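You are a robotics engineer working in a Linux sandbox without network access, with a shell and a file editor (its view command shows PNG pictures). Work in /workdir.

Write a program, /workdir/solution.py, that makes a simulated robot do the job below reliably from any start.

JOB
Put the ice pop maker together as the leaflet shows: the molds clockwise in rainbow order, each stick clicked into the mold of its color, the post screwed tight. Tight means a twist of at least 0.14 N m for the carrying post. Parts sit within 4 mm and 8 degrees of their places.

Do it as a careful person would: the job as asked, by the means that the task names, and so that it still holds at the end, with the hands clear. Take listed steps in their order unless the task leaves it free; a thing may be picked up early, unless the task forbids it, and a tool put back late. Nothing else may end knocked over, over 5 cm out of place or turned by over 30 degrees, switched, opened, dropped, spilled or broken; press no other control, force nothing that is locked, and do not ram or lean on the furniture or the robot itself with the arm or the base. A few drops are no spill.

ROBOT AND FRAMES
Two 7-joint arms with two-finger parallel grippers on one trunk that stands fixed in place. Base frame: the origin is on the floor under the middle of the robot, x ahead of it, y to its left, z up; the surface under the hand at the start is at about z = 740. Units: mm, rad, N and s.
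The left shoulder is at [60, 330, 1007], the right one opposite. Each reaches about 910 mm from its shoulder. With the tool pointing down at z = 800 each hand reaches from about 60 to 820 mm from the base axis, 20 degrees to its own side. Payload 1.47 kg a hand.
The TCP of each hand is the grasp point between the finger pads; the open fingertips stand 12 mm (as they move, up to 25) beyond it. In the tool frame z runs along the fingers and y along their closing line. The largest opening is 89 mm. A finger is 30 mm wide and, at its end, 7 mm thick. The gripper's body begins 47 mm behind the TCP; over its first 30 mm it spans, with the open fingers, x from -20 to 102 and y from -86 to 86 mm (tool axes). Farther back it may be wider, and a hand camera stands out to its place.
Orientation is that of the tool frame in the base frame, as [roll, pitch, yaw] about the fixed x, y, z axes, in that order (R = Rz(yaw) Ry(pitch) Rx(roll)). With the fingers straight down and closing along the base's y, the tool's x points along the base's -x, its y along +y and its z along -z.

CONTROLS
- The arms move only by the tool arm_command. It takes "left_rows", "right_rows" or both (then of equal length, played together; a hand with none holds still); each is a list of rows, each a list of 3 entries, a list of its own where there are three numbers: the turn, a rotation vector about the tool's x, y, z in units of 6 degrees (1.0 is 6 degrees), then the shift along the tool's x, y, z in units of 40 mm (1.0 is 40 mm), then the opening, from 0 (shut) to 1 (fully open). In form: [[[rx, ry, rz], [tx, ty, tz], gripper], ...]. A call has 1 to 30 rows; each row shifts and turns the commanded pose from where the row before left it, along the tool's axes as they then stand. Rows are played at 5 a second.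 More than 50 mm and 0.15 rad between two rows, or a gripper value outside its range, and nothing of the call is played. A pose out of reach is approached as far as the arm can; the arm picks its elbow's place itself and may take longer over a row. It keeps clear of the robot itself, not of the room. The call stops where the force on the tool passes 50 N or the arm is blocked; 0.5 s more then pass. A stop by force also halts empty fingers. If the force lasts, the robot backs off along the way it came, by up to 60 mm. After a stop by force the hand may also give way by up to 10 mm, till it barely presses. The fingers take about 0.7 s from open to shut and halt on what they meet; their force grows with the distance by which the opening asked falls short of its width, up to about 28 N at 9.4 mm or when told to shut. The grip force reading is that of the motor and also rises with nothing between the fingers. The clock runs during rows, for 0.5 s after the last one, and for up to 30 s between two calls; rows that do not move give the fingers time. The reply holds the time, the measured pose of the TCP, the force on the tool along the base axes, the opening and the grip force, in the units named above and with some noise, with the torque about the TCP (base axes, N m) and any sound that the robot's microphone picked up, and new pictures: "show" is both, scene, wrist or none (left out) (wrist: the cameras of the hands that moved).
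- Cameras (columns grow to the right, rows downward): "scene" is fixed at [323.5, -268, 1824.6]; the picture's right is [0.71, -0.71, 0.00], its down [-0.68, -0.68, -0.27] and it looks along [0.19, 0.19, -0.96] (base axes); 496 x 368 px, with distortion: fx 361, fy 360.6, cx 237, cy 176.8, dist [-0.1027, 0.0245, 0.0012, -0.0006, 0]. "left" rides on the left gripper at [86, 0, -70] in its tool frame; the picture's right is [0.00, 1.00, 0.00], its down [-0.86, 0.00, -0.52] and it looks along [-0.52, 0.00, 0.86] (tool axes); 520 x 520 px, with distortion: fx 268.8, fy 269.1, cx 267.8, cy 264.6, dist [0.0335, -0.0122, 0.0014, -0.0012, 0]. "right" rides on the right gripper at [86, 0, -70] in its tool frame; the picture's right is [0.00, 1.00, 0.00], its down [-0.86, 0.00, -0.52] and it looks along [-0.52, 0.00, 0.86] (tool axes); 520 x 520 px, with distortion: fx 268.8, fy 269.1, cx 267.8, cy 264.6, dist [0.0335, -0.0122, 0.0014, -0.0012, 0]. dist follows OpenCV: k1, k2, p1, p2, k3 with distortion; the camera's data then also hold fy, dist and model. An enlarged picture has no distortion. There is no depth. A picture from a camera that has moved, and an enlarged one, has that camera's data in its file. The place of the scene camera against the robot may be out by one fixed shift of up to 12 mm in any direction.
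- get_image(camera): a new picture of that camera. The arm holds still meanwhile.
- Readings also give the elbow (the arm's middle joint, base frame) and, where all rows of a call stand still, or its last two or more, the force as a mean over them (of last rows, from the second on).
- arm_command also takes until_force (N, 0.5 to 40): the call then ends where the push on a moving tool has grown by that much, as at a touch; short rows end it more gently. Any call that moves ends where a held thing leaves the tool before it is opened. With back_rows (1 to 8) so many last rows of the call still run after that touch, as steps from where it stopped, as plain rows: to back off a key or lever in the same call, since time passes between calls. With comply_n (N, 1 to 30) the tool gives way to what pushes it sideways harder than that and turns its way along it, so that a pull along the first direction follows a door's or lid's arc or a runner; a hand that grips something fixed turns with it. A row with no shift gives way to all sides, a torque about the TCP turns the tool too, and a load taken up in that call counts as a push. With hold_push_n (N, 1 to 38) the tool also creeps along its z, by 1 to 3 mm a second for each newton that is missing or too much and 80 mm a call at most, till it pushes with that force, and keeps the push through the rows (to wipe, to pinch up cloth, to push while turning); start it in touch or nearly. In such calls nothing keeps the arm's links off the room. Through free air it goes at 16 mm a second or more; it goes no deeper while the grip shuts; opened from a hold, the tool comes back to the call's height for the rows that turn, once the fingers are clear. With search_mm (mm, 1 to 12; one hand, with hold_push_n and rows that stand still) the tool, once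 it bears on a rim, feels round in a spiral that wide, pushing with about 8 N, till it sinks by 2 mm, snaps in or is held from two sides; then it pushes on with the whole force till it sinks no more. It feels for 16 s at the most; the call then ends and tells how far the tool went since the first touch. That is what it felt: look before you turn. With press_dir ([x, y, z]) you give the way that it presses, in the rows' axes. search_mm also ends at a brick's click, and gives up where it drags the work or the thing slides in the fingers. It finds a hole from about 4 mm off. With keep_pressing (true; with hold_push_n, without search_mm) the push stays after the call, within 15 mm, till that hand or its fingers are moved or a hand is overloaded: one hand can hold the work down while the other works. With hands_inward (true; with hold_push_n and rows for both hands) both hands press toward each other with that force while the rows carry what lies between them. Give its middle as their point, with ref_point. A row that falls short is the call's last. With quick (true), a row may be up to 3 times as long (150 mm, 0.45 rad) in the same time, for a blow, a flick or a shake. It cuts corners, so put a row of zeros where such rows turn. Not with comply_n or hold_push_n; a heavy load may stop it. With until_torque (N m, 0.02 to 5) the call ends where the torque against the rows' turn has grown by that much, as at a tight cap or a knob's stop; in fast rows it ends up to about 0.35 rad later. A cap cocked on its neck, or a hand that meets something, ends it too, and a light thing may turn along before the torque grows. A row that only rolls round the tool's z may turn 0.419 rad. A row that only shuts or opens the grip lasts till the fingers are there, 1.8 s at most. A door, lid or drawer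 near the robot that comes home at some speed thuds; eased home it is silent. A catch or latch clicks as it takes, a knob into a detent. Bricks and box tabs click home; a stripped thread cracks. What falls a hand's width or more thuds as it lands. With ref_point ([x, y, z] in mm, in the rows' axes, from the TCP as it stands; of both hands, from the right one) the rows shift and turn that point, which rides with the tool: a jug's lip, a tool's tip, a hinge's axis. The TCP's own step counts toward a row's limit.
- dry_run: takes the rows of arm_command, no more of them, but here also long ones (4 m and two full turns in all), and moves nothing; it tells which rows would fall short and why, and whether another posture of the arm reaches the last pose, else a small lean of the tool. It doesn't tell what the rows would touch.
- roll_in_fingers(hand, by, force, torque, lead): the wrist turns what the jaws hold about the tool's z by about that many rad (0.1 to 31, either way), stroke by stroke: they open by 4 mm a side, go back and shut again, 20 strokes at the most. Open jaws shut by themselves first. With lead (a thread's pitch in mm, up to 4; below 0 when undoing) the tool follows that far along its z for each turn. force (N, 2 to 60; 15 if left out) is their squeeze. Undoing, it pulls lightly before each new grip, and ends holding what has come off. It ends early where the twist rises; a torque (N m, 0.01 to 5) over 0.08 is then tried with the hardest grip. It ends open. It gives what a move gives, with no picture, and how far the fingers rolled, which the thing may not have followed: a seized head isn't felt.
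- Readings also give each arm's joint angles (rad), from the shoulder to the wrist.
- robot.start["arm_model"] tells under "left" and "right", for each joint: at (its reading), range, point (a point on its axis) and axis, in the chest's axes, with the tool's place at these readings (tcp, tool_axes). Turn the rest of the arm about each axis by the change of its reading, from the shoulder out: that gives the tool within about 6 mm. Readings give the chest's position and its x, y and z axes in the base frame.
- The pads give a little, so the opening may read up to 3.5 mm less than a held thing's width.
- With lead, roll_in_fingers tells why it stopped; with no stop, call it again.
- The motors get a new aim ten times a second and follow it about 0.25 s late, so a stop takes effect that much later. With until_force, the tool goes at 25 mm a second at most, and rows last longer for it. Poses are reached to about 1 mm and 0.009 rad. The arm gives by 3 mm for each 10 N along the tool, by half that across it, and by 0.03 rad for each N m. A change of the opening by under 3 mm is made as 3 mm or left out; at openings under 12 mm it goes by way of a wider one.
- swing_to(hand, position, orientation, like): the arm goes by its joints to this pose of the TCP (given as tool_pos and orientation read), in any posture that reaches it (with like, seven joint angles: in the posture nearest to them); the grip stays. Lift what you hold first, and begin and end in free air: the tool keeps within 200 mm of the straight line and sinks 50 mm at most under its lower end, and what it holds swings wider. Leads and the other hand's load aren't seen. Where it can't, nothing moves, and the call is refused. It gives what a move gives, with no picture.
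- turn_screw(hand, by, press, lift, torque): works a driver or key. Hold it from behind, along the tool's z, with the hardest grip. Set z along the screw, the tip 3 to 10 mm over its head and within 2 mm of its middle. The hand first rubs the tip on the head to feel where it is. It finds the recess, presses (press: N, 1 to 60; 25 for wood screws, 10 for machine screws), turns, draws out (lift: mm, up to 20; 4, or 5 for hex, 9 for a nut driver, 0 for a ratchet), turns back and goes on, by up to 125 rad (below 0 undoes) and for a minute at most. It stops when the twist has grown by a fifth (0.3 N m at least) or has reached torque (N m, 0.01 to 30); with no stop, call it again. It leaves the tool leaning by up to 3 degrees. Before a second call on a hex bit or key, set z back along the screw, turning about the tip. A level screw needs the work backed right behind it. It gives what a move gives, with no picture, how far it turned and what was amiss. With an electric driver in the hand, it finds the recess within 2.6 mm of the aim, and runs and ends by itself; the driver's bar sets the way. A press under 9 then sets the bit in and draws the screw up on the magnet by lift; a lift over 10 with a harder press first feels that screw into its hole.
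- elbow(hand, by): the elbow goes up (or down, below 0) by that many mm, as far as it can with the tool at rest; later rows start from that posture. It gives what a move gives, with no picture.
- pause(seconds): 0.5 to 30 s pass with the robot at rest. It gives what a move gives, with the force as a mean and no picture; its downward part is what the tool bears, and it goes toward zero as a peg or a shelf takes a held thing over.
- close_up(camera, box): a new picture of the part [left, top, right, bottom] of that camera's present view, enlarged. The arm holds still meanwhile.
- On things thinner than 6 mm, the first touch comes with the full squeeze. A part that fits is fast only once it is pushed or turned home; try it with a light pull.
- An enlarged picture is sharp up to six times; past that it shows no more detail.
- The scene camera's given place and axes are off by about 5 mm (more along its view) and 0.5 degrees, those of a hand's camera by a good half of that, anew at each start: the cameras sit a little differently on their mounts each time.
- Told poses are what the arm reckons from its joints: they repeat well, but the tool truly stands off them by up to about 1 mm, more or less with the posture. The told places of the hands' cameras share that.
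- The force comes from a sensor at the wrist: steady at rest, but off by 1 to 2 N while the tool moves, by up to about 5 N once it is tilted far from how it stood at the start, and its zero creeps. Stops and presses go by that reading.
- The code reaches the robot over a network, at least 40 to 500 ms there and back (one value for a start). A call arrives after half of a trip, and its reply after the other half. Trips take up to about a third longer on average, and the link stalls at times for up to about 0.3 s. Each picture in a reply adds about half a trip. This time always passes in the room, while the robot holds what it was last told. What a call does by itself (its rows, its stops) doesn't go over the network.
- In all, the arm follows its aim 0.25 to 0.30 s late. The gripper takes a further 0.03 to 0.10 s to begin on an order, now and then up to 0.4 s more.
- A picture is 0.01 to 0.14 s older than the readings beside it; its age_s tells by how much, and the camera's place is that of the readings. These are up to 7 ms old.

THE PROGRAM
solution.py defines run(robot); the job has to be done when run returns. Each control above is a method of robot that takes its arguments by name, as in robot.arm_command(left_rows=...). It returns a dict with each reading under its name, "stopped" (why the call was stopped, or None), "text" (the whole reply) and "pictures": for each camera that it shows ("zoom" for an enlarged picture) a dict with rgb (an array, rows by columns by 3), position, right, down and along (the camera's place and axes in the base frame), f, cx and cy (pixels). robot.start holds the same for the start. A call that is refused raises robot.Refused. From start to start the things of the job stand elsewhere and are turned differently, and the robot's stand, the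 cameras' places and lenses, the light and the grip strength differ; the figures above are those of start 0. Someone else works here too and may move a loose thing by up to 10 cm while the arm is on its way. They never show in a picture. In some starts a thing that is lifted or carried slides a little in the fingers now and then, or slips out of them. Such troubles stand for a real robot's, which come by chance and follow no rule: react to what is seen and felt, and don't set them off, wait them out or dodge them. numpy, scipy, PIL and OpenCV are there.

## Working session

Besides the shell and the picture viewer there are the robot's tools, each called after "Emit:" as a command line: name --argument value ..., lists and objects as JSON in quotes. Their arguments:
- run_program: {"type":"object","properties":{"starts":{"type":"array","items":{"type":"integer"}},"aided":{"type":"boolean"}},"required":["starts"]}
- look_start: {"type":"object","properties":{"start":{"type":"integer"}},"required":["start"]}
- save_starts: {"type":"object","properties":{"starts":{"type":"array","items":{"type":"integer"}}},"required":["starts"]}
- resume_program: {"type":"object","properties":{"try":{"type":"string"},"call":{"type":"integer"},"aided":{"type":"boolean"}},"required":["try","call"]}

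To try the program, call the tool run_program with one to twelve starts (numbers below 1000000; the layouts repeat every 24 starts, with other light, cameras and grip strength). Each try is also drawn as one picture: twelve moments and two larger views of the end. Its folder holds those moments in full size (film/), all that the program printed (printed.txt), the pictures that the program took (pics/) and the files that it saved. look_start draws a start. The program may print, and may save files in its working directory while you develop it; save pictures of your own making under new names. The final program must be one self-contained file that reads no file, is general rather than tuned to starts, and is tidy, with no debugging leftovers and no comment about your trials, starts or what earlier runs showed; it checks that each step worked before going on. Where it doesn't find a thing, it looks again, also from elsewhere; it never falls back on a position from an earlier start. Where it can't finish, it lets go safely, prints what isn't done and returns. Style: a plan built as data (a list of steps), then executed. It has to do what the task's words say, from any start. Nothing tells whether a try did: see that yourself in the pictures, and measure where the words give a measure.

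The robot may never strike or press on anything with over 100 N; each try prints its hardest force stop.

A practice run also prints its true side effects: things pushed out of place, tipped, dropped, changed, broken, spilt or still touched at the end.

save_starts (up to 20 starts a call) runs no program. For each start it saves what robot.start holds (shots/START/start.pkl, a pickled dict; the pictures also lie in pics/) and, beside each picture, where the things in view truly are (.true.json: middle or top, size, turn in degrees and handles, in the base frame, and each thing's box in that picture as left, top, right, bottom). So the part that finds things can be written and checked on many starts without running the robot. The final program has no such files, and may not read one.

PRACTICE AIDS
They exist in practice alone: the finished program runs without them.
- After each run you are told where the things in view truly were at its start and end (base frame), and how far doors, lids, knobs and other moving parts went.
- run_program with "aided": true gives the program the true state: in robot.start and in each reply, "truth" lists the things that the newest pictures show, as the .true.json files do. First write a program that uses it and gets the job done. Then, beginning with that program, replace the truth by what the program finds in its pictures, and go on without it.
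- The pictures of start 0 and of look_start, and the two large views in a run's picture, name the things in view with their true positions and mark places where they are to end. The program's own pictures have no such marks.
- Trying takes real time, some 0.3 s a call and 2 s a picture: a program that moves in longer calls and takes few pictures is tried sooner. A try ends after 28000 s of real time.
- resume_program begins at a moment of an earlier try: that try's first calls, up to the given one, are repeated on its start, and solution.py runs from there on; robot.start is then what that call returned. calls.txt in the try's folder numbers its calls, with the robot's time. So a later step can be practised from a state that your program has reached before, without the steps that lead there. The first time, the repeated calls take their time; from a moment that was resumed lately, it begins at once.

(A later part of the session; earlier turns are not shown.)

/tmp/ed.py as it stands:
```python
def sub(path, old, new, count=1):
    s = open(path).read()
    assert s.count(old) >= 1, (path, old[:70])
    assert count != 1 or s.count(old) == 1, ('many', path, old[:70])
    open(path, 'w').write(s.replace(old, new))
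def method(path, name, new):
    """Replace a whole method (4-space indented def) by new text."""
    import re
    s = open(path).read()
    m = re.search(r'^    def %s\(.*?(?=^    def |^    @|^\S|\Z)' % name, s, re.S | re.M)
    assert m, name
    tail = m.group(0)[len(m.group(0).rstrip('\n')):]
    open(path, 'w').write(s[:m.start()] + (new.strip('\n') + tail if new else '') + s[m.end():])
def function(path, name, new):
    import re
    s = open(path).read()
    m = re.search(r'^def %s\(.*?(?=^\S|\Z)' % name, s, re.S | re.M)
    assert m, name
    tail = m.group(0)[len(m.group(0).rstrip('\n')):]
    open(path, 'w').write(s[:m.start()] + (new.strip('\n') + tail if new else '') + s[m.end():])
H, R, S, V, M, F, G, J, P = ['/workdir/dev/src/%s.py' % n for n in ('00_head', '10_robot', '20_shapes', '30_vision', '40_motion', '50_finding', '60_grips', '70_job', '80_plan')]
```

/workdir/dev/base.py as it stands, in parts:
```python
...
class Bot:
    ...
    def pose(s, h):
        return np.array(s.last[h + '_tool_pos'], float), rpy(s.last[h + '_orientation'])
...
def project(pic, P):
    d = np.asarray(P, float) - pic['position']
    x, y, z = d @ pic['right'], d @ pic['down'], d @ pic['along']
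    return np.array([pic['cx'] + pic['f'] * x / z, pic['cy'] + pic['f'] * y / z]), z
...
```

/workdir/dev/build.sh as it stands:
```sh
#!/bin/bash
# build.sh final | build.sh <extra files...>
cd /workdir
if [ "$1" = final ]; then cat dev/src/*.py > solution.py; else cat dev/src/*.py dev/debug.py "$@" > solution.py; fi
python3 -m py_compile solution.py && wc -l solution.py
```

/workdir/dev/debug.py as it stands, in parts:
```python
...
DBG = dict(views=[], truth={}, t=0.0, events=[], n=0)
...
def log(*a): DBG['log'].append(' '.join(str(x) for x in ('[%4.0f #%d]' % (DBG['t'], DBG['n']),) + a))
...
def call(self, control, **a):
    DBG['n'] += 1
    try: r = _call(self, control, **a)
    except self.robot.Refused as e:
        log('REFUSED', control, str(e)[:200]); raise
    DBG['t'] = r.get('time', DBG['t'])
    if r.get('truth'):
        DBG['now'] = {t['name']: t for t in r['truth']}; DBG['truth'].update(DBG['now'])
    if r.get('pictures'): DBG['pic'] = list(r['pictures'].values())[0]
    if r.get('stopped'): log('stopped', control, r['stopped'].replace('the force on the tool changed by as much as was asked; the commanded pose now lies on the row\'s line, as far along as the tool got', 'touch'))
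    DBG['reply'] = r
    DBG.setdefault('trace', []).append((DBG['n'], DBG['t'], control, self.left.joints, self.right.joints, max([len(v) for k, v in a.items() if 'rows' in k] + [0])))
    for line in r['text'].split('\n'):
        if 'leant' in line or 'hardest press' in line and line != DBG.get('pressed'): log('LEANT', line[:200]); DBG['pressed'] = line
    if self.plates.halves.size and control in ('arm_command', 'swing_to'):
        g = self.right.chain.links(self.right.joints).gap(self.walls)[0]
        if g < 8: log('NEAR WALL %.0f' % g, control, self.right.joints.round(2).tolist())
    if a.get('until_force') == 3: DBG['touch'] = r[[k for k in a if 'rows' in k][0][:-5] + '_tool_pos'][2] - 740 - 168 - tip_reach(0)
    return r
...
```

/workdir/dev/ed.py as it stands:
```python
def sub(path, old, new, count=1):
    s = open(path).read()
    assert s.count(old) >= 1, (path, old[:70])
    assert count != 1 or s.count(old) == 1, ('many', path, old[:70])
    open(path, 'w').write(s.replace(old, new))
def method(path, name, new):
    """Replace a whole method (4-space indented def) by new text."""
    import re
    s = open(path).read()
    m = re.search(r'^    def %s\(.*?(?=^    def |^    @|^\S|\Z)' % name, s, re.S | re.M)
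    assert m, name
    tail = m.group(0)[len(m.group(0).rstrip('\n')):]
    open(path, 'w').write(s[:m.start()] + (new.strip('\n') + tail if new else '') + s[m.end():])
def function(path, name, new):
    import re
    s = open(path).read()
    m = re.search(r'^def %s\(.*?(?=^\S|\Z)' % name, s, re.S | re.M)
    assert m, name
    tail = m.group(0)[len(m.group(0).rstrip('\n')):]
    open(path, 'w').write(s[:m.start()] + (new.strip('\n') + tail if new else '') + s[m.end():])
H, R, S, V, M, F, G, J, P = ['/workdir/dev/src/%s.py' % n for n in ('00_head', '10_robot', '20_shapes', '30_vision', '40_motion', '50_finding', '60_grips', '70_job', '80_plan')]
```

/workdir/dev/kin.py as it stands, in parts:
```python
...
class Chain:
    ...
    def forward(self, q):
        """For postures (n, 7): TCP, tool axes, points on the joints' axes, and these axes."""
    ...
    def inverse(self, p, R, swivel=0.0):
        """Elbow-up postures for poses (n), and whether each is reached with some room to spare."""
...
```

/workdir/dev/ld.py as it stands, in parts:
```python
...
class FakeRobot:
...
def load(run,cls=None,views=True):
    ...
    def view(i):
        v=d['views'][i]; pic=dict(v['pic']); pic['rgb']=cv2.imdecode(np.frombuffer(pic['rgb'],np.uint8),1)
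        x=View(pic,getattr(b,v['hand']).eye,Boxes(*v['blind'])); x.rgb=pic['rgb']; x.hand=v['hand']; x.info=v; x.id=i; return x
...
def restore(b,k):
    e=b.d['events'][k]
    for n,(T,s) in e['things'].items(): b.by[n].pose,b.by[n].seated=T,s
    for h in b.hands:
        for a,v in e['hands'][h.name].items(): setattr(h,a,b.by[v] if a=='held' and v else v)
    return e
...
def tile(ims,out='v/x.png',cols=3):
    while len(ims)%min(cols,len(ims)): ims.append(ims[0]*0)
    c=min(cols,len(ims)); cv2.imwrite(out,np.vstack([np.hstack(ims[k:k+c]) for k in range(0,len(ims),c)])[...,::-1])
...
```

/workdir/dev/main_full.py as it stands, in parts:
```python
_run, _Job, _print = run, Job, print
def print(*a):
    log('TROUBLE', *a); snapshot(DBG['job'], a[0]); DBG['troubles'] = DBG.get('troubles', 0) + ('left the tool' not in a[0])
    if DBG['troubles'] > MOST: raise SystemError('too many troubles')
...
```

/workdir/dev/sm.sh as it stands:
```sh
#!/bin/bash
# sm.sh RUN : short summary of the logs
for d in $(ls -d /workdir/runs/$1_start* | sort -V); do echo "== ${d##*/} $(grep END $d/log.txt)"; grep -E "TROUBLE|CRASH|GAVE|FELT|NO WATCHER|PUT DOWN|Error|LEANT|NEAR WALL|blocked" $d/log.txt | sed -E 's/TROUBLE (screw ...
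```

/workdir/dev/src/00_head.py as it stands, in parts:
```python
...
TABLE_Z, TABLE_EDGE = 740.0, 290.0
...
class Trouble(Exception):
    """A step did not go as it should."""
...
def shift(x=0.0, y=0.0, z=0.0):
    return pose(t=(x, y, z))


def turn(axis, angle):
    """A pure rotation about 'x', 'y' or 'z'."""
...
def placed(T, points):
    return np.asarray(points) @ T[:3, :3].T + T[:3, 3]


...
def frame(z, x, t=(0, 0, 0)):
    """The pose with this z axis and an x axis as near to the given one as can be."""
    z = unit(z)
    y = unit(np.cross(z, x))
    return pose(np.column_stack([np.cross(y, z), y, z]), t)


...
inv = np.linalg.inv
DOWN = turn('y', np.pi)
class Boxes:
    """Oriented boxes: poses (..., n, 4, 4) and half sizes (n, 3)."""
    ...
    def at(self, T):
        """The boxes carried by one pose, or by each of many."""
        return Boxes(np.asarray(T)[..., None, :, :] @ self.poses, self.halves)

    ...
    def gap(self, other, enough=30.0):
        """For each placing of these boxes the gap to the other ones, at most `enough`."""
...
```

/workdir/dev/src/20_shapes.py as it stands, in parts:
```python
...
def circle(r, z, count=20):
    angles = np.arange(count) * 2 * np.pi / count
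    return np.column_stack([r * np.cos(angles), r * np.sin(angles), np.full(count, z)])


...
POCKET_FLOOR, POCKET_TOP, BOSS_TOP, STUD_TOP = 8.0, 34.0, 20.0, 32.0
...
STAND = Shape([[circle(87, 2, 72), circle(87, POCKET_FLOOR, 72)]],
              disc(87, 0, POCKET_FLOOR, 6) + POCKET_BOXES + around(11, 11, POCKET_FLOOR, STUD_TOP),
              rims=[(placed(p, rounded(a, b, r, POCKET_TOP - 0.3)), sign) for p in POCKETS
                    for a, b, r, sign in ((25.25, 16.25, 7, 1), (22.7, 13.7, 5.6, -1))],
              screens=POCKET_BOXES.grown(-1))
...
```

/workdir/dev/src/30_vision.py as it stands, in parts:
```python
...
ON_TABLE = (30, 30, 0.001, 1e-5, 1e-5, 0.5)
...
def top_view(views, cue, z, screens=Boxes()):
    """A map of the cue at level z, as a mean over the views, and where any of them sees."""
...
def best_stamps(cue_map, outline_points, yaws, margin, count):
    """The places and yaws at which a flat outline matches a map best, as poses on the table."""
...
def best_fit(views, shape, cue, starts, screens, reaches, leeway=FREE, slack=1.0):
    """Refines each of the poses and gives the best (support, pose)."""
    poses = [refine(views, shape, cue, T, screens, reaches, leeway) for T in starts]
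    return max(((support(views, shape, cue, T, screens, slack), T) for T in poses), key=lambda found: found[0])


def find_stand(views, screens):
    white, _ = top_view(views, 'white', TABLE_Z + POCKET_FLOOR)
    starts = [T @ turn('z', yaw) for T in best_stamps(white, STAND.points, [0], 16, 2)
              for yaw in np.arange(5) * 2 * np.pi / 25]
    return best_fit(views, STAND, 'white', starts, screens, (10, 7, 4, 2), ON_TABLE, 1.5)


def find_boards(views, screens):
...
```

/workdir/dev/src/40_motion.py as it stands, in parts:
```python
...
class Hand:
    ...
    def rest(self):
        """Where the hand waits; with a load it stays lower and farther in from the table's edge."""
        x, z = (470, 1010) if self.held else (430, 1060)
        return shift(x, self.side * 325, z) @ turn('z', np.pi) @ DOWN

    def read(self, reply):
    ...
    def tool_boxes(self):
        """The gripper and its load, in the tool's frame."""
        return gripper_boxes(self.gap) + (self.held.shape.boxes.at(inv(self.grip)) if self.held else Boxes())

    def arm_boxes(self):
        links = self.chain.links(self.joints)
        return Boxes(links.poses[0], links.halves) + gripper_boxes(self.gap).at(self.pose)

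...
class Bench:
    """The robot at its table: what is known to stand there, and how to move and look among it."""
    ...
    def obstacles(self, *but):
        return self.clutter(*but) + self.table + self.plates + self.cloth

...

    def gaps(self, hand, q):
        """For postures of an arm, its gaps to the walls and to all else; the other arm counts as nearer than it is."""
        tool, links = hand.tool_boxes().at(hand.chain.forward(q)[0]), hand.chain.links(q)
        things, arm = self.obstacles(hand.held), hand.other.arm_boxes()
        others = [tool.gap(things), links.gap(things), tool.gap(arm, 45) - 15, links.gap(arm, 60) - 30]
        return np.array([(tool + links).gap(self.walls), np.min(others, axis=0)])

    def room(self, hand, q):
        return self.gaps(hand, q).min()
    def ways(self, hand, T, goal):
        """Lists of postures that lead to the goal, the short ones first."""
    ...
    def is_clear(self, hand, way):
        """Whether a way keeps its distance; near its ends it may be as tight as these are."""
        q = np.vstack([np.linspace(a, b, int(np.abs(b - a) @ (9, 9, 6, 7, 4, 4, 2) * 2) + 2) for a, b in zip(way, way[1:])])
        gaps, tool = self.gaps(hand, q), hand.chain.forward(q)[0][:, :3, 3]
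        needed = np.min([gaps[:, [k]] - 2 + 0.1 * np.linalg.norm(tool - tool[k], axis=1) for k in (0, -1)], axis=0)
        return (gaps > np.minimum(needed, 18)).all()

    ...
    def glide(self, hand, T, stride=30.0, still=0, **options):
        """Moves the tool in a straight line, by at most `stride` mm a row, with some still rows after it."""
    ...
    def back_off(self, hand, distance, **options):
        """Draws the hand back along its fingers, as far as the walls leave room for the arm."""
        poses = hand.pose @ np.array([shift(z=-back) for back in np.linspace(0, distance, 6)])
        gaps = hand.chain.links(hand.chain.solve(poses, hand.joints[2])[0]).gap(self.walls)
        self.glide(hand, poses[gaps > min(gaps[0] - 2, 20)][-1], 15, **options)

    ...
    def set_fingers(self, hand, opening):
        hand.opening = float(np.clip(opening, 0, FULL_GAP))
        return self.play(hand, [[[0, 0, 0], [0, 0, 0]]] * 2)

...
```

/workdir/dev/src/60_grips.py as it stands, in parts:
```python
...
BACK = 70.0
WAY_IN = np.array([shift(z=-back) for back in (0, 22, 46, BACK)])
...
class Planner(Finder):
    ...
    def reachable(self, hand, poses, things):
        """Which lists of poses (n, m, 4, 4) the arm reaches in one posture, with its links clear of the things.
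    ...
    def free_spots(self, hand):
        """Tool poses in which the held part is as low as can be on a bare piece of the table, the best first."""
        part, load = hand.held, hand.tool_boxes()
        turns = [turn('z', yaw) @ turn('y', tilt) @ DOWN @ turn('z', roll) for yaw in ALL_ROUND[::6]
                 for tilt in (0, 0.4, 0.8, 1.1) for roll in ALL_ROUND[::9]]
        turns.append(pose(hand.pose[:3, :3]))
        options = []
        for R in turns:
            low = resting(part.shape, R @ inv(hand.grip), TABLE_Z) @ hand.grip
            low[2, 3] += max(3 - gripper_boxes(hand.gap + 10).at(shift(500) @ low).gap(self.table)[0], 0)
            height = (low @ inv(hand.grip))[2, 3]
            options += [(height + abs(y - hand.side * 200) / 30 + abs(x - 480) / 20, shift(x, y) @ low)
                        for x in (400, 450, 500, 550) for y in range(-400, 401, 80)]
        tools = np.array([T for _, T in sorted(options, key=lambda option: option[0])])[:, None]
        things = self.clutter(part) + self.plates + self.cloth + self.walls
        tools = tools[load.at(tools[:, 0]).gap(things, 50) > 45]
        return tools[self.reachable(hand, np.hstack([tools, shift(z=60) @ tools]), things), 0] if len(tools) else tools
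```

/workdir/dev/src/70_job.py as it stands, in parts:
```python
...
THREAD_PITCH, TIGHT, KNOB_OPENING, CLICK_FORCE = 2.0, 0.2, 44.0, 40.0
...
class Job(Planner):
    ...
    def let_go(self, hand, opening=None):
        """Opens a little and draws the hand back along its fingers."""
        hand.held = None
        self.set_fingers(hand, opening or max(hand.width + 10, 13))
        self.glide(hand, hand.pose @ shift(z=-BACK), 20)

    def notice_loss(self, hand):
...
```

```bash
cd /workdir && cat > dev/e1.py <<'EOF'
exec(open('dev/ed.py').read())
function(V,'find_stand','''
def find_stand(views, screens):
    white, wood = (top_view(views, cue, TABLE_Z + POCKET_FLOOR)[0] for cue in ('white', 'wood'))
    starts = [T @ turn('z', yaw) for T in best_stamps(white - wood, STAND.points, [0], 16, 2)
              for yaw in np.arange(5) * 2 * np.pi / 25]
    return best_fit(views, STAND, 'white', starts, screens, (10, 7, 4, 2), ON_TABLE, 1.5)
''')
method(M,'gaps','''
    def gaps(self, hand, q):
        """For postures of an arm, its gaps to the walls, to the things and to the other arm, which counts as nearer."""
        tool, links = hand.tool_boxes().at(hand.chain.forward(q)[0]), hand.chain.links(q)
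        things, arm = self.obstacles(hand.held), hand.other.arm_boxes()
        return np.array([(tool + links).gap(self.walls), tool.gap(things), links.gap(things),
                         tool.gap(arm, 45) - 15, links.gap(arm, 60) - 30])
''')
sub(G,"self.reachable(hand, np.hstack([tools, shift(z=60) @ tools]), things), 0]","self.reachable(hand, np.hstack([tools, shift(z=60) @ tools, tools @ WAY_IN[-1]]), things), 0]")
sub(J,'''        self.set_fingers(hand, opening or max(hand.width + 10, 13))
        self.glide(hand, hand.pose @ shift(z=-BACK), 20)
''','''        self.set_fingers(hand, opening or max(hand.width + 10, 13))
        self.back_off(hand, BACK)
''')
sub(M,"self.glide(hand, poses[gaps > min(gaps[0] - 2, 20)][-1], 15, **options)","self.glide(hand, poses[gaps > min(gaps[0] - 2, 10)][-1], 18, **options)")
sub('/workdir/dev/debug.py','''    DBG['n'] += 1
''','''    DBG['n'] += 1
    q0 = {h.name: h.joints for h in self.hands}
''')
sub('/workdir/dev/debug.py','''    if a.get('until_force') == 3:''','''    if control == 'swing_to' and self.plates.halves.size:
        h = getattr(self, a['hand']); G = self.gaps(h, np.linspace(q0[h.name], h.joints, 40))
        for row, name in zip(G[1:3], ('tool', 'links')):
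            if row.min() < min(row[0] - 3, row[-1] - 3, 6) or row[-1] < 0: log('TIGHT', h.name, name, row[[0, row.argmin(), -1]])
    if a.get('until_force') == 3:''')
sub('/workdir/dev/sm.sh','NEAR WALL|','NEAR WALL|TIGHT|')
EOF
python3 dev/e1.py
cat > dev/t8.py <<'EOF'
exec(open('dev/ld.py').read())
b=load('025_start2')
e=restore(b,0)
tr={t[0]:t for t in b.d['trace']}
st=b.by['yellow stick']; L,Rr=b.left,b.right
L.joints=tr[423][3]; Rr.joints=tr[423][4]
for h in b.hands: h.pose=h.chain.forward(h.joints)[0][0]
Rr.gap=89; st.pose=L.pose@inv(L.grip)
way=[tr[n][3] for n in (423,424,425)]
print(b.is_clear(L,way), b.gaps(L,way[-1][None]).ravel())
T=L.chain.forward(way[-1])[0][0]
W=b.ways(L,T,way[-1])
ok=[w for w in W if b.is_clear(L,w)]
print(len(W),len(ok))
for w in ok[:4]: print([L.chain.forward(x)[0][0][:3,3].round() for x in w])
EOF
python3 dev/t8.py
```

```text
False [ 30.    9.4  30.   19.  -16.6]
129 0
```

```bash
cd /workdir && cat >> dev/t8.py <<'EOF'
res=[]
for w in W:
    q=np.vstack([np.linspace(a, c, int(np.abs(c - a) @ (9, 9, 6, 7, 4, 4, 2) * 2) + 2) for a, c in zip(w, w[1:])])
    gaps, tool = b.gaps(L, q), L.chain.forward(q)[0][:, :3, 3]
    needed = np.minimum(np.min([gaps[:, [k]] - 2 + 0.1 * np.linalg.norm(tool - tool[k], axis=1) for k in (0, -1)], axis=0),18)
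    res.append(((gaps-needed).min(1),[L.chain.forward(x)[0][0][:3,3].round() for x in w[1:-1]]))
for m,w in sorted(res,key=lambda r:-r[0].min())[:10]: print(m,w)
l=L.chain.links(way[-1]); arm=Rr.arm_boxes()
for i in range(len(l.halves)):
    print(i,[round(Boxes(l.poses[0,i:i+1],l.halves[i:i+1]).gap(Boxes(arm.poses[j:j+1],arm.halves[j:j+1]),200)[0]) for j in range(len(arm.halves))])
print(way[-1],L.chain.forward(way[-1])[0][0].round(2))
EOF
python3 dev/t8.py
```

```text
False [ 30.    9.4  30.   19.  -16.6]
129 0
[12.   2.  12.  -6.6  2. ] [array([403., -99., 988.])]
[12.   2.  12.  -6.6  2. ] [array([ 470.,  325., 1010.]), array([403., -99., 988.])]
[12.   2.  12.  -6.6  2. ] [array([ 505.,  159., 1031.]), array([403., -99., 988.])]
[12.   2.  12.  -6.6  2. ] [array([ 505.,  159., 1096.]), array([403., -99., 988.])]
[12.   2.  12.  -6.6  2. ] [array([505., 211., 957.]), array([403., -99., 988.])]
[12.   2.  12.  -6.6  2. ] [array([505., 159., 956.]), array([403., -99., 988.])]
[12.   2.  12.  -6.6  2. ] [array([440., 184., 956.]), array([403., -99., 988.])]
[12.   2.  12.  -6.6  2. ] [array([ 505.,  159., 1031.]), array([403., -99., 988.])]
[12.   2.  12.  -6.6  2. ] [array([ 468.,  173., 1031.]), array([403., -99., 988.])]
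[12.   2.  12.  -6.6  2. ] [array([ 412.,  195., 1066.]), array([403., -99., 988.])]
0 [200, 200, 200, 200, 200, 200, 200, 200, 200, 200, 200, 200, 200, 200, 200, 200, 200, 200, 200, 200, 200, 200, 200, 200]
1 [200, 200, 200, 200, 200, 200, 200, 200, 200, 200, 200, 200, 200, 200, 200, 200, 200, 200, 200, 200, 200, 200, 200, 200]
2 [200, 200, 200, 200, 200, 200, 200, 200, 200, 200, 200, 200, 200, 200, 200, 200, 200, 200, 200, 200, 200, 200, 200, 200]
3 [200, 200, 200, 200, 200, 200, 200, 200, 200, 200, 200, 200, 200, 200, 200, 200, 200, 200, 200, 200, 200, 200, 200, 200]
4 [200, 200, 200, 200, 200, 200, 200, 200, 200, 200, 200, 200, 200, 200, 200, 200, 200, 200, 200, 200, 200, 200, 200, 200]
5 [200, 200, 200, 200, 200, 200, 145, 165, 200, 200, 200, 200, 200, 181, 176, 168, 149, 132, 161, 155, 161, 183, 200, 200]
6 [200, 200, 200, 200, 197, 129, 48, 57, 144, 144, 145, 149, 164, 48, 45, 39, 32, 13, 43, 47, 53, 79, 114, 97]
7 [200, 200, 200, 200, 200, 149, 130, 71, 156, 156, 157, 161, 176, 60, 54, 52, 32, 26, 56, 60, 75, 97, 114, 107]
[ 0.9  0.5  0.   1.4 -0.   1.2 -1.1] [[  -0.4   -0.9   -0.   446.6]
 [  -0.9    0.4   -0.  -153.8]
 [   0.     0.    -1.   928.1]
 [   0.     0.     0.     1. ]]
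```

```bash
cd /workdir && cat > dev/t8.py <<'EOF'
exec(open('dev/ld.py').read())
b=load('025_start2')
L,Rr=b.left,b.right; Rr.gap=89; L.gap=46; L.held=None
T=np.array([shift(x,y,z)@turn('z',a)@DOWN for x in (400,450,520) for y in (-180,) for z in (860,930,1050) for a in np.arange(8)*np.pi/4])
q,ok=L.chain.inverse(T); q=q[ok]; print(ok.mean())
for x,y,z in ((430,325,1060),(370,330,1060),(330,330,1060),(300,330,1060),(330,330,1120),(330,330,1000),(300,345,1060),(330,360,1060)):
    P=shift(x,-y,z)@turn('z',np.pi)@DOWN
    j,good=Rr.chain.inverse(P); Rr.joints=j[0]; Rr.pose=P
    G=b.gaps(L,q); l=Rr.chain.links(j)
    corners=np.array(list(itertools.product((-1,1),repeat=3)))
    pts=np.vstack([placed(p,corners*h) for p,h in zip(l.poses[0],l.halves)])
    print((x,y,z),good,j[0].round(2).tolist(),'tool',G[3].min().round(),np.percentile(G[3],20).round(),'links',G[4].min().round(),np.percentile(G[4],20).round(),'extent',pts.min(0).round())
EOF
python3 dev/t8.py
```

```text
0.8888888888888888
(430, 325, 1060) [ True] [0.01, -0.37, 0.0, 2.14, 0.0, 1.37, 0.01] tool -37.0 -11.0 links -41.0 -40.0 extent [-106. -454.  942.]
(370, 330, 1060) [ True] [-0.0, -0.58, 0.0, 2.3, 0.0, 1.42, 0.0] tool -31.0 5.0 links -35.0 -35.0 extent [-164. -452.  938.]
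(330, 330, 1060) [ True] [-0.0, -0.72, 0.0, 2.39, 0.0, 1.48, 0.0] tool -38.0 15.0 links -11.0 -4.0 extent [-198. -452.  936.]
(300, 330, 1060) [ True] [-0.0, -0.83, 0.0, 2.44, 0.0, 1.53, 0.0] tool -12.0 30.0 links 0.0 16.0 extent [-222. -452.  936.]
(330, 330, 1120) [ True] [-0.0, -0.68, 0.0, 2.19, 0.0, 1.63, 0.0] tool -13.0 30.0 links -11.0 -4.0 extent [-188. -452.  936.]
(330, 330, 1000) [ True] [-0.0, -0.73, 0.0, 2.56, 0.0, 1.31, 0.0] tool -13.0 9.0 links -11.0 -11.0 extent [-201. -452.  936.]
(300, 345, 1060) [ True] [-0.06, -0.83, 0.0, 2.44, 0.0, 1.53, -0.06] tool -6.0 30.0 links 11.0 17.0 extent [-225. -449.  936.]
(330, 360, 1060) [ True] [-0.11, -0.72, 0.0, 2.38, 0.0, 1.48, -0.11] tool -11.0 30.0 links 4.0 13.0 extent [-202. -456.  936.]
```

View /workdir/runs/025_start4/film.png

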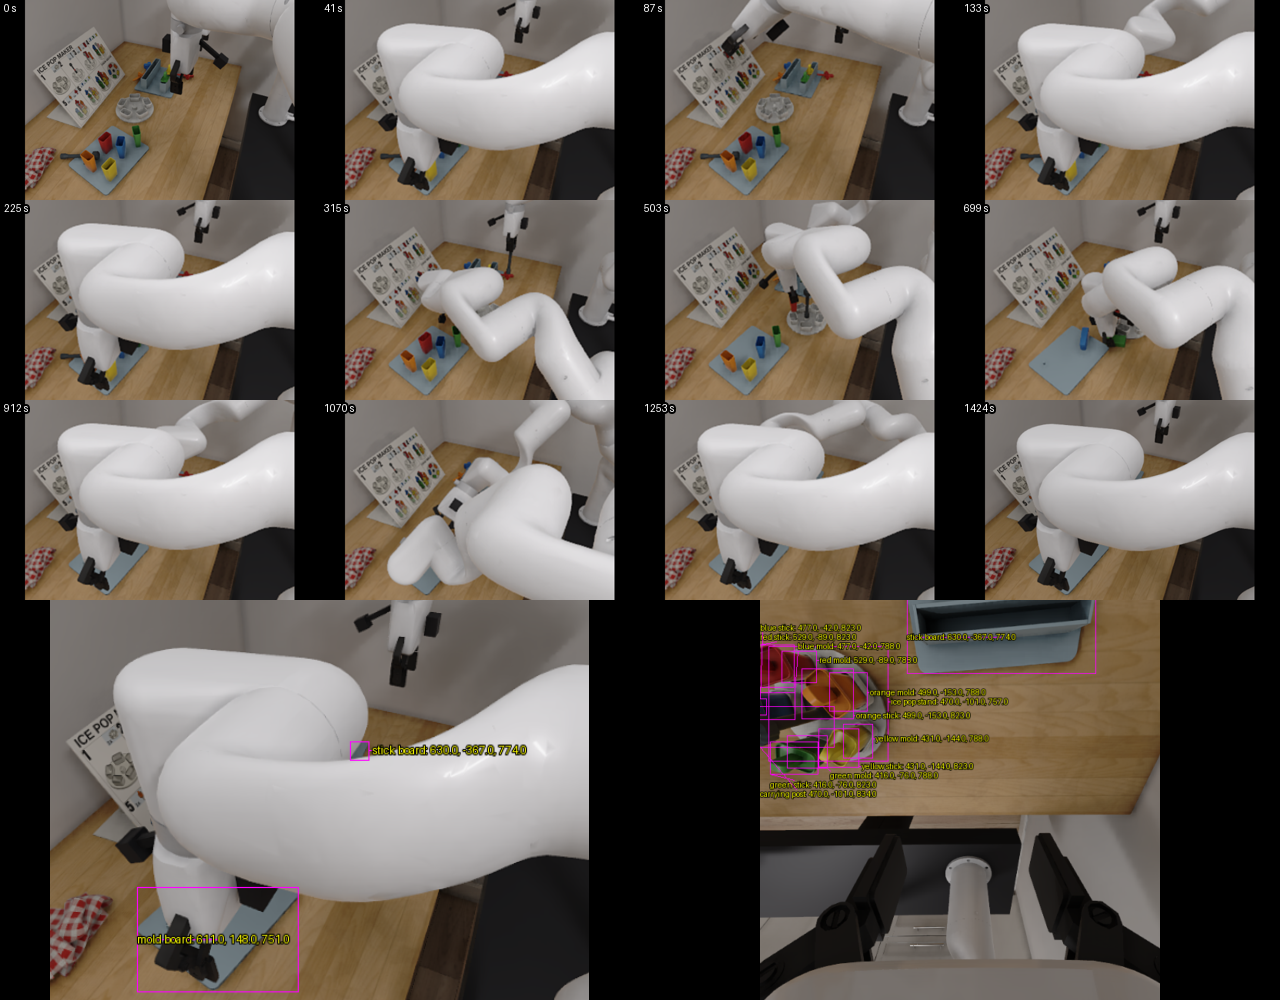

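```bash
cd /workdir && cat > dev/t8.py <<'EOF'
exec(open('dev/ld.py').read())
ims=[]
for r in ('025_start4','025_start0','024_start16','025_start23','024_start20','019_start15'):
    b=load(r)
    best=[]
    for i,v in enumerate(b.d['views']):
        p=v['pic']
        if 'dist' not in p: continue
        T=frame(p['along'],p['right'],p['position']); s=placed(inv(T),(-250,np.sign(T[1,3])*300,740))
        best.append((np.abs(s[:2]).max()/max(s[2],1)+(s[1]>0.3*s[2])*0.5,i))
    v=b.view(min(best)[1])
    im=v.smooth.clip(0,255).astype(np.uint8).copy()
    for x in (0,-200,-400):
        for y in range(-500,501,25):
            px,d=v.project(np.array([x,y,740.]))
            if d>50 and np.abs(px).max()<2000: cv2.circle(im,tuple(px.astype(int).tolist()),1,{0:(255,0,0),-200:(0,255,0),-400:(0,200,255)}[x],-1)
    ims.append(cv2.resize(im,(440,440),interpolation=cv2.INTER_AREA))
tile(ims)
EOF
python3 dev/t8.py
```

```text
(no output)
```

View /workdir/v/x.png

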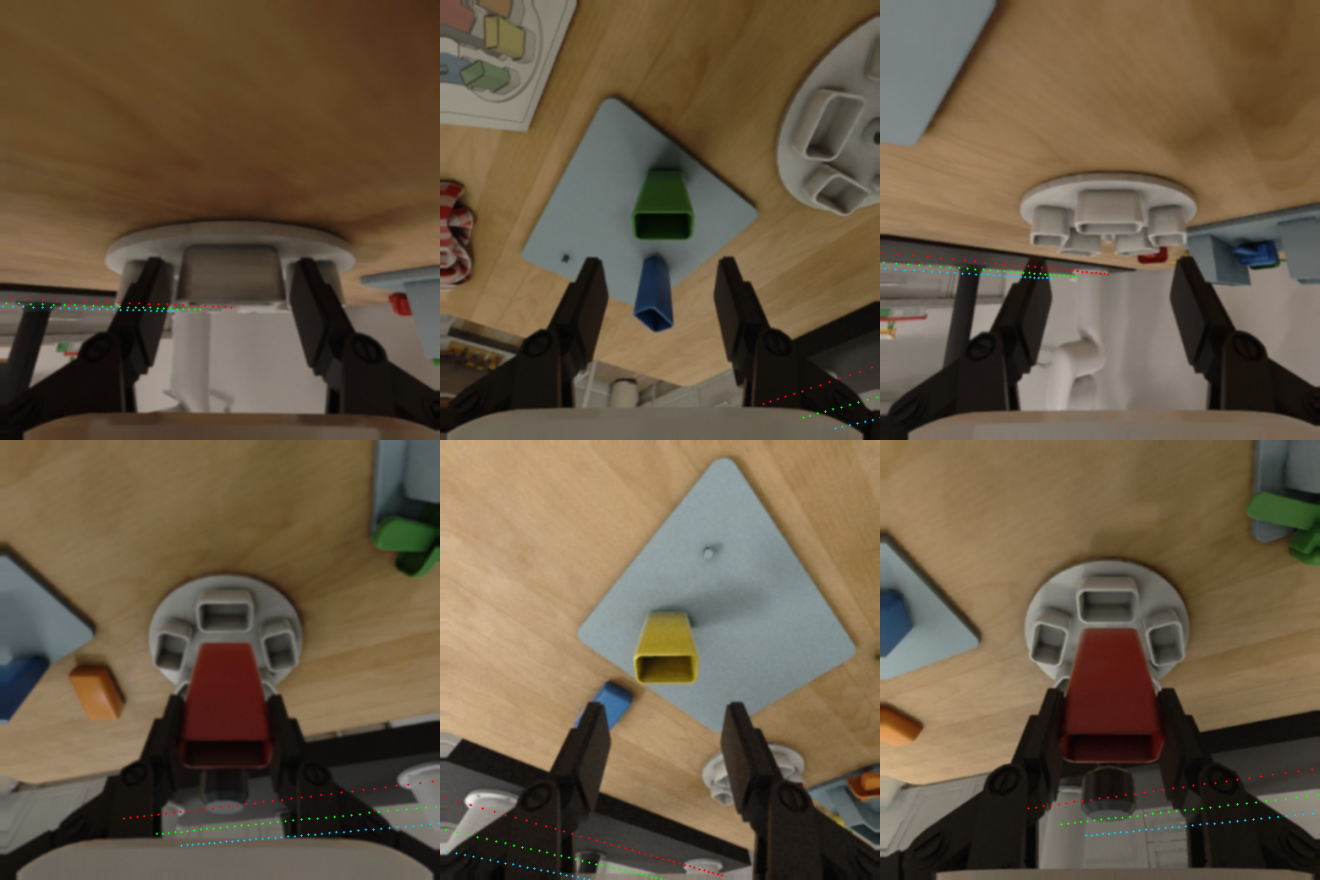

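```bash
cd /workdir && cat > dev/e1.py <<'EOF'
exec(open('dev/ed.py').read())
sub(M,'''        """Where the hand waits; with a load it stays lower and farther in from the table's edge."""
        x, z = (470, 1010) if self.held else (430, 1060)
        return shift(x, self.side * 325, z) @ turn('z', np.pi) @ DOWN
''','''        """Where the hand waits; with a load it stays lower and farther in from the table's edge."""
        x, y, z = (470, 325, 1010) if self.held else (330, 350, 1080)
        return shift(x, self.side * y, z) @ turn('z', np.pi) @ DOWN
''')
EOF
python3 dev/e1.py; cat > dev/t8.py <<'EOF'
exec(open('dev/ld.py').read())
b=load('025_start2')
e=restore(b,0)
tr={t[0]:t for t in b.d['trace']}
st=b.by['yellow stick']; L,Rr=b.left,b.right
L.joints=tr[423][3]; Rr.joints=Rr.chain.inverse(Rr.rest)[0][0]
for h in b.hands: h.pose=h.chain.forward(h.joints)[0][0]
Rr.gap=89; st.pose=L.pose@inv(L.grip)
way=[tr[n][3] for n in (423,424,425)]
print(b.is_clear(L,way), b.gaps(L,way[-1][None]).ravel())
T=L.chain.forward(way[-1])[0][0]
W=b.ways(L,T,way[-1])
ok=[w for w in W if b.is_clear(L,w)]
print(len(W),len(ok))
for w in ok[:4]: print([L.chain.forward(x)[0][0][:3,3].round() for x in w])
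EOF
python3 dev/t8.py
```

```text
False [30.   9.4 30.  30.  30. ]
129 69
[array([505., 159., 896.]), array([403., -99., 988.]), array([ 447., -154.,  928.])]
[array([505., 159., 896.]), array([ 384.,  -76., 1098.]), array([ 447., -154.,  928.])]
[array([505., 159., 896.]), array([ 505.,  159., 1096.]), array([ 447., -154., 1008.]), array([ 447., -154.,  928.])]
[array([505., 159., 896.]), array([ 447., -154., 1128.]), array([ 447., -154.,  928.])]
```

```bash
cd /workdir && cat > dev/main_inject.py <<'EOF'
_c2 = Bench.call
def call2(self, control, **a):
    if control == 'roll_in_fingers':
        DBG['rolls'] = DBG.get('rolls', 0) + 1
        if DBG['rolls'] == 3: raise Trouble('INJECTED')
    r = _c2(self, control, **a)
    if control == 'roll_in_fingers': log('roll', DBG['rolls'], r['stopped'], getattr(self, a['hand']).pose[2, 3].round(1))
    return r
Bench.call = call2
_pd = _Job.post_is_down
def pd(self, hand):
    r = _pd(self, hand)
    DBG['pd'] = DBG.get('pd', 0) + 1
    return r and DBG['pd'] > 1
_Job.post_is_down = pd
MOST = 10
EOF
cat dev/main_full.py; dev/build.sh dev/main_inject.py
```

```text
_run, _Job, _print = run, Job, print
def print(*a):
    log('TROUBLE', *a); snapshot(DBG['job'], a[0]); DBG['troubles'] = DBG.get('troubles', 0) + ('left the tool' not in a[0])
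    if DBG['troubles'] > MOST: raise SystemError('too many troubles')
MOST = 7
def Job(robot):
    DBG['job'] = _Job(robot); return DBG['job']
def _survey(s, r, pre):
    log('survey', '; '.join('%s %s' % (p.name, terr(p)[4:]) for p in s.parts))
wrap(Finder, 'survey', _survey)
for _name in ('find_stand', 'find_leaflet', 'find_boards', 'find_table'):
    def _w(f, name):
        def g(*a):
            r = f(*a)
            log(name, r if name == 'find_table' else ['%.2f %s' % (s, T[:2, 3]) for s, T in (r if name == 'find_boards' else [r])]); return r
        return g
    globals()[_name] = _w(globals()[_name], _name)
_glide = Bench.glide
def glide(self, hand, T, *a, **k):
    r = _glide(self, hand, T, *a, **k)
    if 'heard' in r['text']: log(r['text'][r['text'].index('heard'):].split('\n')[0], hand.force)
    return r
Bench.glide = glide
def run(robot):
    try: _run(robot)
    except SystemError: log('GAVE UP')
    except Exception: _print(traceback.format_exc()[-600:]); log('CRASH', traceback.format_exc()[-1500:])
    log('END', sum(p.done for p in DBG['job'].parts), 'cpu %.0f' % time.process_time(), 'MB', __import__('resource').getrusage(0).ru_maxrss // 1024)
    dump(DBG['job']); open('log.txt', 'w').write('\n'.join(DBG['log']) + '\n')
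2006 solution.py
```

Emit:
run_program --starts '[4,2,9]' --aided true

```text
start 4: the program crashed; ended at 0 s after 0 calls; force stops 0; side effects: none; picture: runs/026_start4/film.png
truly, at the start (base frame, mm): ice pop stand middle [648.0, -117.0, 757.0], turned -9.0 degrees; red mold middle [631.0, 131.0, 789.0], turned -100.0 degrees; orange mold middle [639.0, 223.0, 789.0], turned 169.0 degrees; yellow mold middle [556.0, 219.0, 789.0], turned -99.0 degrees; green mold middle [542.0, 56.0, 789.0], turned 128.0 degrees; blue mold middle [569.0, 124.0, 789.0], turned -69.0 degrees; red stick middle [517.0, -445.0, 760.0], turned -51.0 degrees; orange stick middle [728.0, -326.0, 765.0], turned -23.0 degrees; yellow stick middle [580.0, -370.0, 803.0], turned -86.0 degrees; green stick middle [576.0, -302.0, 803.0], turned -86.0 degrees; blue stick middle [729.0, -426.0, 766.0], turned 18.0 degrees; carrying post middle [706.0, 203.0, 759.0], turned 22.0 degrees; stick board middle [630.0, -367.0, 774.0], turned -86.0 degrees; mold board middle [611.0, 150.0, 750.0], turned -101.0 degrees
truly, at the end (base frame, mm): ice pop stand middle [648.0, -117.0, 757.0], turned -9.0 degrees; red mold middle [631.0, 131.0, 789.0], turned -100.0 degrees; orange mold middle [639.0, 223.0, 789.0], turned 169.0 degrees; yellow mold middle [556.0, 219.0, 789.0], turned -99.0 degrees; green mold middle [542.0, 56.0, 789.0], turned 128.0 degrees; blue mold middle [569.0, 124.0, 789.0], turned -69.0 degrees; red stick middle [517.0, -445.0, 760.0], turned -51.0 degrees; orange stick middle [728.0, -326.0, 765.0], turned -23.0 degrees; yellow stick middle [580.0, -370.0, 803.0], turned -86.0 degrees; green stick middle [576.0, -302.0, 803.0], turned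 -86.0 degrees; blue stick middle [729.0, -426.0, 766.0], turned 18.0 degrees; carrying post middle [706.0, 203.0, 759.0], turned 22.0 degrees; stick board middle [630.0, -367.0, 774.0], turned -86.0 degrees; mold board middle [611.0, 150.0, 750.0], turned -101.0 degrees
Traceback (most recent call last):
  File "solution.py", line 2000, in <module>
    _pd = _Job.post_is_down
          ^^^^
NameError: name '_Job' is not defined. Did you mean: 'Job'?

start 2: the program crashed; ended at 0 s after 0 calls; force stops 0; side effects: none; picture: runs/026_start2/film.png
truly, at the start (base frame, mm): ice pop stand middle [613.0, -42.0, 757.0], turned -90.0 degrees; red mold middle [602.0, 175.0, 789.0], turned -37.0 degrees; orange mold middle [481.0, 22.0, 780.0], turned 19.0 degrees; yellow mold middle [619.0, 383.0, 752.0], turned -174.0 degrees; green mold middle [636.0, 231.0, 789.0], turned -1.0 degrees; blue mold middle [487.0, 203.0, 752.0], turned 106.0 degrees; red stick middle [508.0, -381.0, 761.0], turned 39.0 degrees; orange stick middle [635.0, -267.0, 765.0], turned -36.0 degrees; yellow stick middle [506.0, -289.0, 757.0], turned -53.0 degrees; green stick middle [702.0, -167.0, 757.0], turned -164.0 degrees; blue stick middle [764.0, -343.0, 757.0], turned 2.0 degrees; carrying post middle [712.0, 230.0, 763.0], turned -103.0 degrees; mold board middle [638.0, 207.0, 750.0], turned -90.0 degrees; stick board middle [635.0, -297.0, 774.0], turned -90.0 degrees
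truly, at the end (base frame, mm): ice pop stand middle [613.0, -42.0, 757.0], turned -90.0 degrees; red mold middle [602.0, 175.0, 789.0], turned -37.0 degrees; orange mold middle [481.0, 22.0, 780.0], turned 19.0 degrees; yellow mold middle [619.0, 383.0, 752.0], turned -174.0 degrees; green mold middle [636.0, 231.0, 789.0], turned -1.0 degrees; blue mold middle [487.0, 203.0, 752.0], turned 106.0 degrees; red stick middle [508.0, -381.0, 761.0], turned 39.0 degrees; orange stick middle [635.0, -267.0, 765.0], turned -36.0 degrees; yellow stick middle [506.0, -289.0, 757.0], turned -53.0 degrees; green stick middle [702.0, -167.0, 757.0], turned -164.0 degrees; blue stick middle [764.0, -343.0, 757.0], turned 2.0 degrees; carrying post middle [712.0, 230.0, 763.0], turned -103.0 degrees; mold board middle [638.0, 207.0, 750.0], turned -90.0 degrees; stick board middle [635.0, -297.0, 774.0], turned -90.0 degrees
Traceback (most recent call last):
  File "solution.py", line 2000, in <module>
    _pd = _Job.post_is_down
          ^^^^
NameError: name '_Job' is not defined. Did you mean: 'Job'?

start 9: the program crashed; ended at 0 s after 0 calls; force stops 0; side effects: none; picture: runs/026_start9/film.png
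truly, at the start (base frame, mm): ice pop stand middle [636.0, -101.0, 757.0], turned 160.0 degrees; red mold middle [485.0, 153.0, 761.0], turned -178.0 degrees; orange mold middle [599.0, 114.0, 789.0], turned -133.0 degrees; yellow mold middle [488.0, 280.0, 752.0], turned -100.0 degrees; green mold middle [544.0, 55.0, 789.0], turned 166.0 degrees; blue mold middle [783.0, 120.0, 752.0], turned 89.0 degrees; red stick middle [536.0, -437.0, 765.0], turned 31.0 degrees; orange stick middle [645.0, -468.0, 765.0], turned -139.0 degrees; yellow stick middle [516.0, -339.0, 757.0], turned -104.0 degrees; green stick middle [732.0, -293.0, 765.0], turned 173.0 degrees; blue stick middle [646.0, -311.0, 765.0], turned -5.0 degrees; carrying post middle [727.0, 46.0, 759.0], turned 17.0 degrees; mold board middle [638.0, 157.0, 750.0], turned -90.0 degrees; stick board middle [638.0, -353.0, 774.0], turned -90.0 degrees
truly, at the end (base frame, mm): ice pop stand middle [636.0, -101.0, 757.0], turned 160.0 degrees; red mold middle [485.0, 153.0, 761.0], turned -178.0 degrees; orange mold middle [599.0, 114.0, 789.0], turned -133.0 degrees; yellow mold middle [488.0, 280.0, 752.0], turned -100.0 degrees; green mold middle [544.0, 55.0, 789.0], turned 166.0 degrees; blue mold middle [783.0, 120.0, 752.0], turned 89.0 degrees; red stick middle [536.0, -437.0, 765.0], turned 31.0 degrees; orange stick middle [645.0, -468.0, 765.0], turned -139.0 degrees; yellow stick middle [516.0, -339.0, 757.0], turned -104.0 degrees; green stick middle [732.0, -293.0, 765.0], turned 173.0 degrees; blue stick middle [646.0, -311.0, 765.0], turned -5.0 degrees; carrying post middle [727.0, 46.0, 759.0], turned 17.0 degrees; mold board middle [638.0, 157.0, 750.0], turned -90.0 degrees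; stick board middle [638.0, -353.0, 774.0], turned -90.0 degrees
Traceback (most recent call last):
  File "solution.py", line 2000, in <module>
    _pd = _Job.post_is_down
          ^^^^
NameError: name '_Job' is not defined. Did you mean: 'Job'?
```

```bash
cd /workdir && sed -i 's|python3 -m py_compile solution.py \&\& wc -l solution.py|python3 -c "import runpy; runpy.run_path(\\"solution.py\\")[\\"run\\"]" \&\& wc -l solution.py|' dev/build.sh && cat dev/build.sh && dev/build.sh dev/main_full.py dev/main_inject.py
```

```text
#!/bin/bash
# build.sh final | build.sh <extra files...>
cd /workdir
if [ "$1" = final ]; then cat dev/src/*.py > solution.py; else cat dev/src/*.py dev/debug.py "$@" > solution.py; fi
python3 -c "import runpy; runpy.run_path(\"solution.py\")[\"run\"]" && wc -l solution.py
2035 solution.py
```

Emit:
run_program --starts '[4,2,9]' --aided true

```text
start 4: the program ran to its end; ended at 1238 s after 568 calls; force stops 0; side effects: none; picture: runs/027_start4/film.png
truly, at the start (base frame, mm): ice pop stand middle [648.0, -117.0, 757.0], turned -9.0 degrees; red mold middle [631.0, 131.0, 789.0], turned -100.0 degrees; orange mold middle [639.0, 223.0, 789.0], turned 169.0 degrees; yellow mold middle [556.0, 219.0, 789.0], turned -99.0 degrees; green mold middle [542.0, 56.0, 789.0], turned 128.0 degrees; blue mold middle [569.0, 124.0, 789.0], turned -69.0 degrees; red stick middle [517.0, -445.0, 760.0], turned -51.0 degrees; orange stick middle [728.0, -326.0, 765.0], turned -23.0 degrees; yellow stick middle [580.0, -370.0, 803.0], turned -86.0 degrees; green stick middle [576.0, -302.0, 803.0], turned -86.0 degrees; blue stick middle [729.0, -426.0, 766.0], turned 18.0 degrees; carrying post middle [706.0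, 203.0, 759.0], turned 22.0 degrees; stick board middle [630.0, -367.0, 774.0], turned -86.0 degrees; mold board middle [611.0, 150.0, 750.0], turned -101.0 degrees
truly, at the end (base frame, mm): ice pop stand middle [491.0, -117.0, 757.0], turned 19.0 degrees; red mold middle [537.0, -80.0, 788.0], turned 127.0 degrees; orange mold middle [539.0, -151.0, 788.0], turned 55.0 degrees; yellow mold middle [474.0, -172.0, 788.0], turned 163.0 degrees; green mold middle [432.0, -117.0, 788.0], turned 91.0 degrees; blue mold middle [472.0, -62.0, 788.0], turned 19.0 degrees; red stick middle [537.0, -80.0, 823.0], turned 128.0 degrees; orange stick middle [539.0, -151.0, 823.0], turned 54.0 degrees; yellow stick middle [474.0, -172.0, 823.0], turned 163.0 degrees; green stick middle [432.0, -117.0, 823.0], turned 92.0 degrees; blue stick middle [472.0, -62.0, 823.0], turned -160.0 degrees; carrying post middle [491.0, -117.0, 834.0], turned -85.0 degrees; stick board middle [630.0, -367.0, 774.0], turned -86.0 degrees

start 2: the program ran to its end; ended at 1319 s after 654 calls; force stops 0; side effects: none; picture: runs/027_start2/film.png
truly, at the start (base frame, mm): ice pop stand middle [613.0, -42.0, 757.0], turned -90.0 degrees; red mold middle [602.0, 175.0, 789.0], turned -37.0 degrees; orange mold middle [481.0, 22.0, 780.0], turned 19.0 degrees; yellow mold middle [619.0, 383.0, 752.0], turned -174.0 degrees; green mold middle [636.0, 231.0, 789.0], turned -1.0 degrees; blue mold middle [487.0, 203.0, 752.0], turned 106.0 degrees; red stick middle [508.0, -381.0, 761.0], turned 39.0 degrees; orange stick middle [635.0, -267.0, 765.0], turned -36.0 degrees; yellow stick middle [506.0, -289.0, 757.0], turned -53.0 degrees; green stick middle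 [702.0, -167.0, 757.0], turned -164.0 degrees; blue stick middle [764.0, -343.0, 757.0], turned 2.0 degrees; carrying post middle [712.0, 230.0, 763.0], turned -103.0 degrees; mold board middle [638.0, 207.0, 750.0], turned -90.0 degrees; stick board middle [635.0, -297.0, 774.0], turned -90.0 degrees
truly, at the end (base frame, mm): ice pop stand middle [451.0, -132.0, 757.0], turned -47.0 degrees; red mold middle [494.0, -92.0, 788.0], turned -47.0 degrees; orange mold middle [503.0, -160.0, 788.0], turned 61.0 degrees; yellow mold middle [439.0, -190.0, 788.0], turned -11.0 degrees; green mold middle [392.0, -139.0, 788.0], turned -83.0 degrees; blue mold middle [426.0, -78.0, 788.0], turned -155.0 degrees; red stick middle [494.0, -92.0, 823.0], turned 134.0 degrees; orange stick middle [503.0, -160.0, 823.0], turned 61.0 degrees; yellow stick middle [439.0, -190.0, 823.0], turned -10.0 degrees; green stick middle [392.0, -139.0, 823.0], turned -82.0 degrees; blue stick middle [426.0, -78.0, 823.0], turned -155.0 degrees; carrying post middle [451.0, -132.0, 834.0], turned -77.0 degrees; stick board middle [635.0, -297.0, 774.0], turned -90.0 degrees

start 9: the program ran to its end; ended at 1334 s after 662 calls; force stops 0; side effects: none; picture: runs/027_start9/film.png
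truly, at the start (base frame, mm): ice pop stand middle [636.0, -101.0, 757.0], turned 160.0 degrees; red mold middle [485.0, 153.0, 761.0], turned -178.0 degrees; orange mold middle [599.0, 114.0, 789.0], turned -133.0 degrees; yellow mold middle [488.0, 280.0, 752.0], turned -100.0 degrees; green mold middle [544.0, 55.0, 789.0], turned 166.0 degrees; blue mold middle [783.0, 120.0, 752.0], turned 89.0 degrees; red stick middle [536.0, -437.0, 765.0], turned 31.0 degrees; orange stick middle [645.0, -468.0, 765.0], turned -139.0 degrees; yellow stick middle [516.0, -339.0, 757.0], turned -104.0 degrees; green stick middle [732.0, -293.0, 765.0], turned 173.0 degrees; blue stick middle [646.0, -311.0, 765.0], turned -5.0 degrees; carrying post middle [727.0, 46.0, 759.0], turned 17.0 degrees; mold board middle [638.0, 157.0, 750.0], turned -90.0 degrees; stick board middle [638.0, -353.0, 774.0], turned -90.0 degrees
truly, at the end (base frame, mm): ice pop stand middle [469.0, -98.0, 757.0], turned 159.0 degrees; red mold middle [520.0, -66.0, 788.0], turned -57.0 degrees; orange mold middle [515.0, -135.0, 788.0], turned -130.0 degrees; yellow mold middle [447.0, -153.0, 788.0], turned 160.0 degrees; green mold middle [411.0, -93.0, 788.0], turned 87.0 degrees; blue mold middle [455.0, -40.0, 788.0], turned -165.0 degrees; red stick middle [520.0, -66.0, 823.0], turned 124.0 degrees; orange stick middle [515.0, -135.0, 823.0], turned 51.0 degrees; yellow stick middle [447.0, -153.0, 823.0], turned -21.0 degrees; green stick middle [411.0, -93.0, 823.0], turned -94.0 degrees; blue stick middle [455.0, -40.0, 823.0], turned -164.0 degrees; carrying post middle [469.0, -98.0, 834.0], turned -129.0 degrees; stick board middle [638.0, -353.0, 774.0], turned -90.0 degrees
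```

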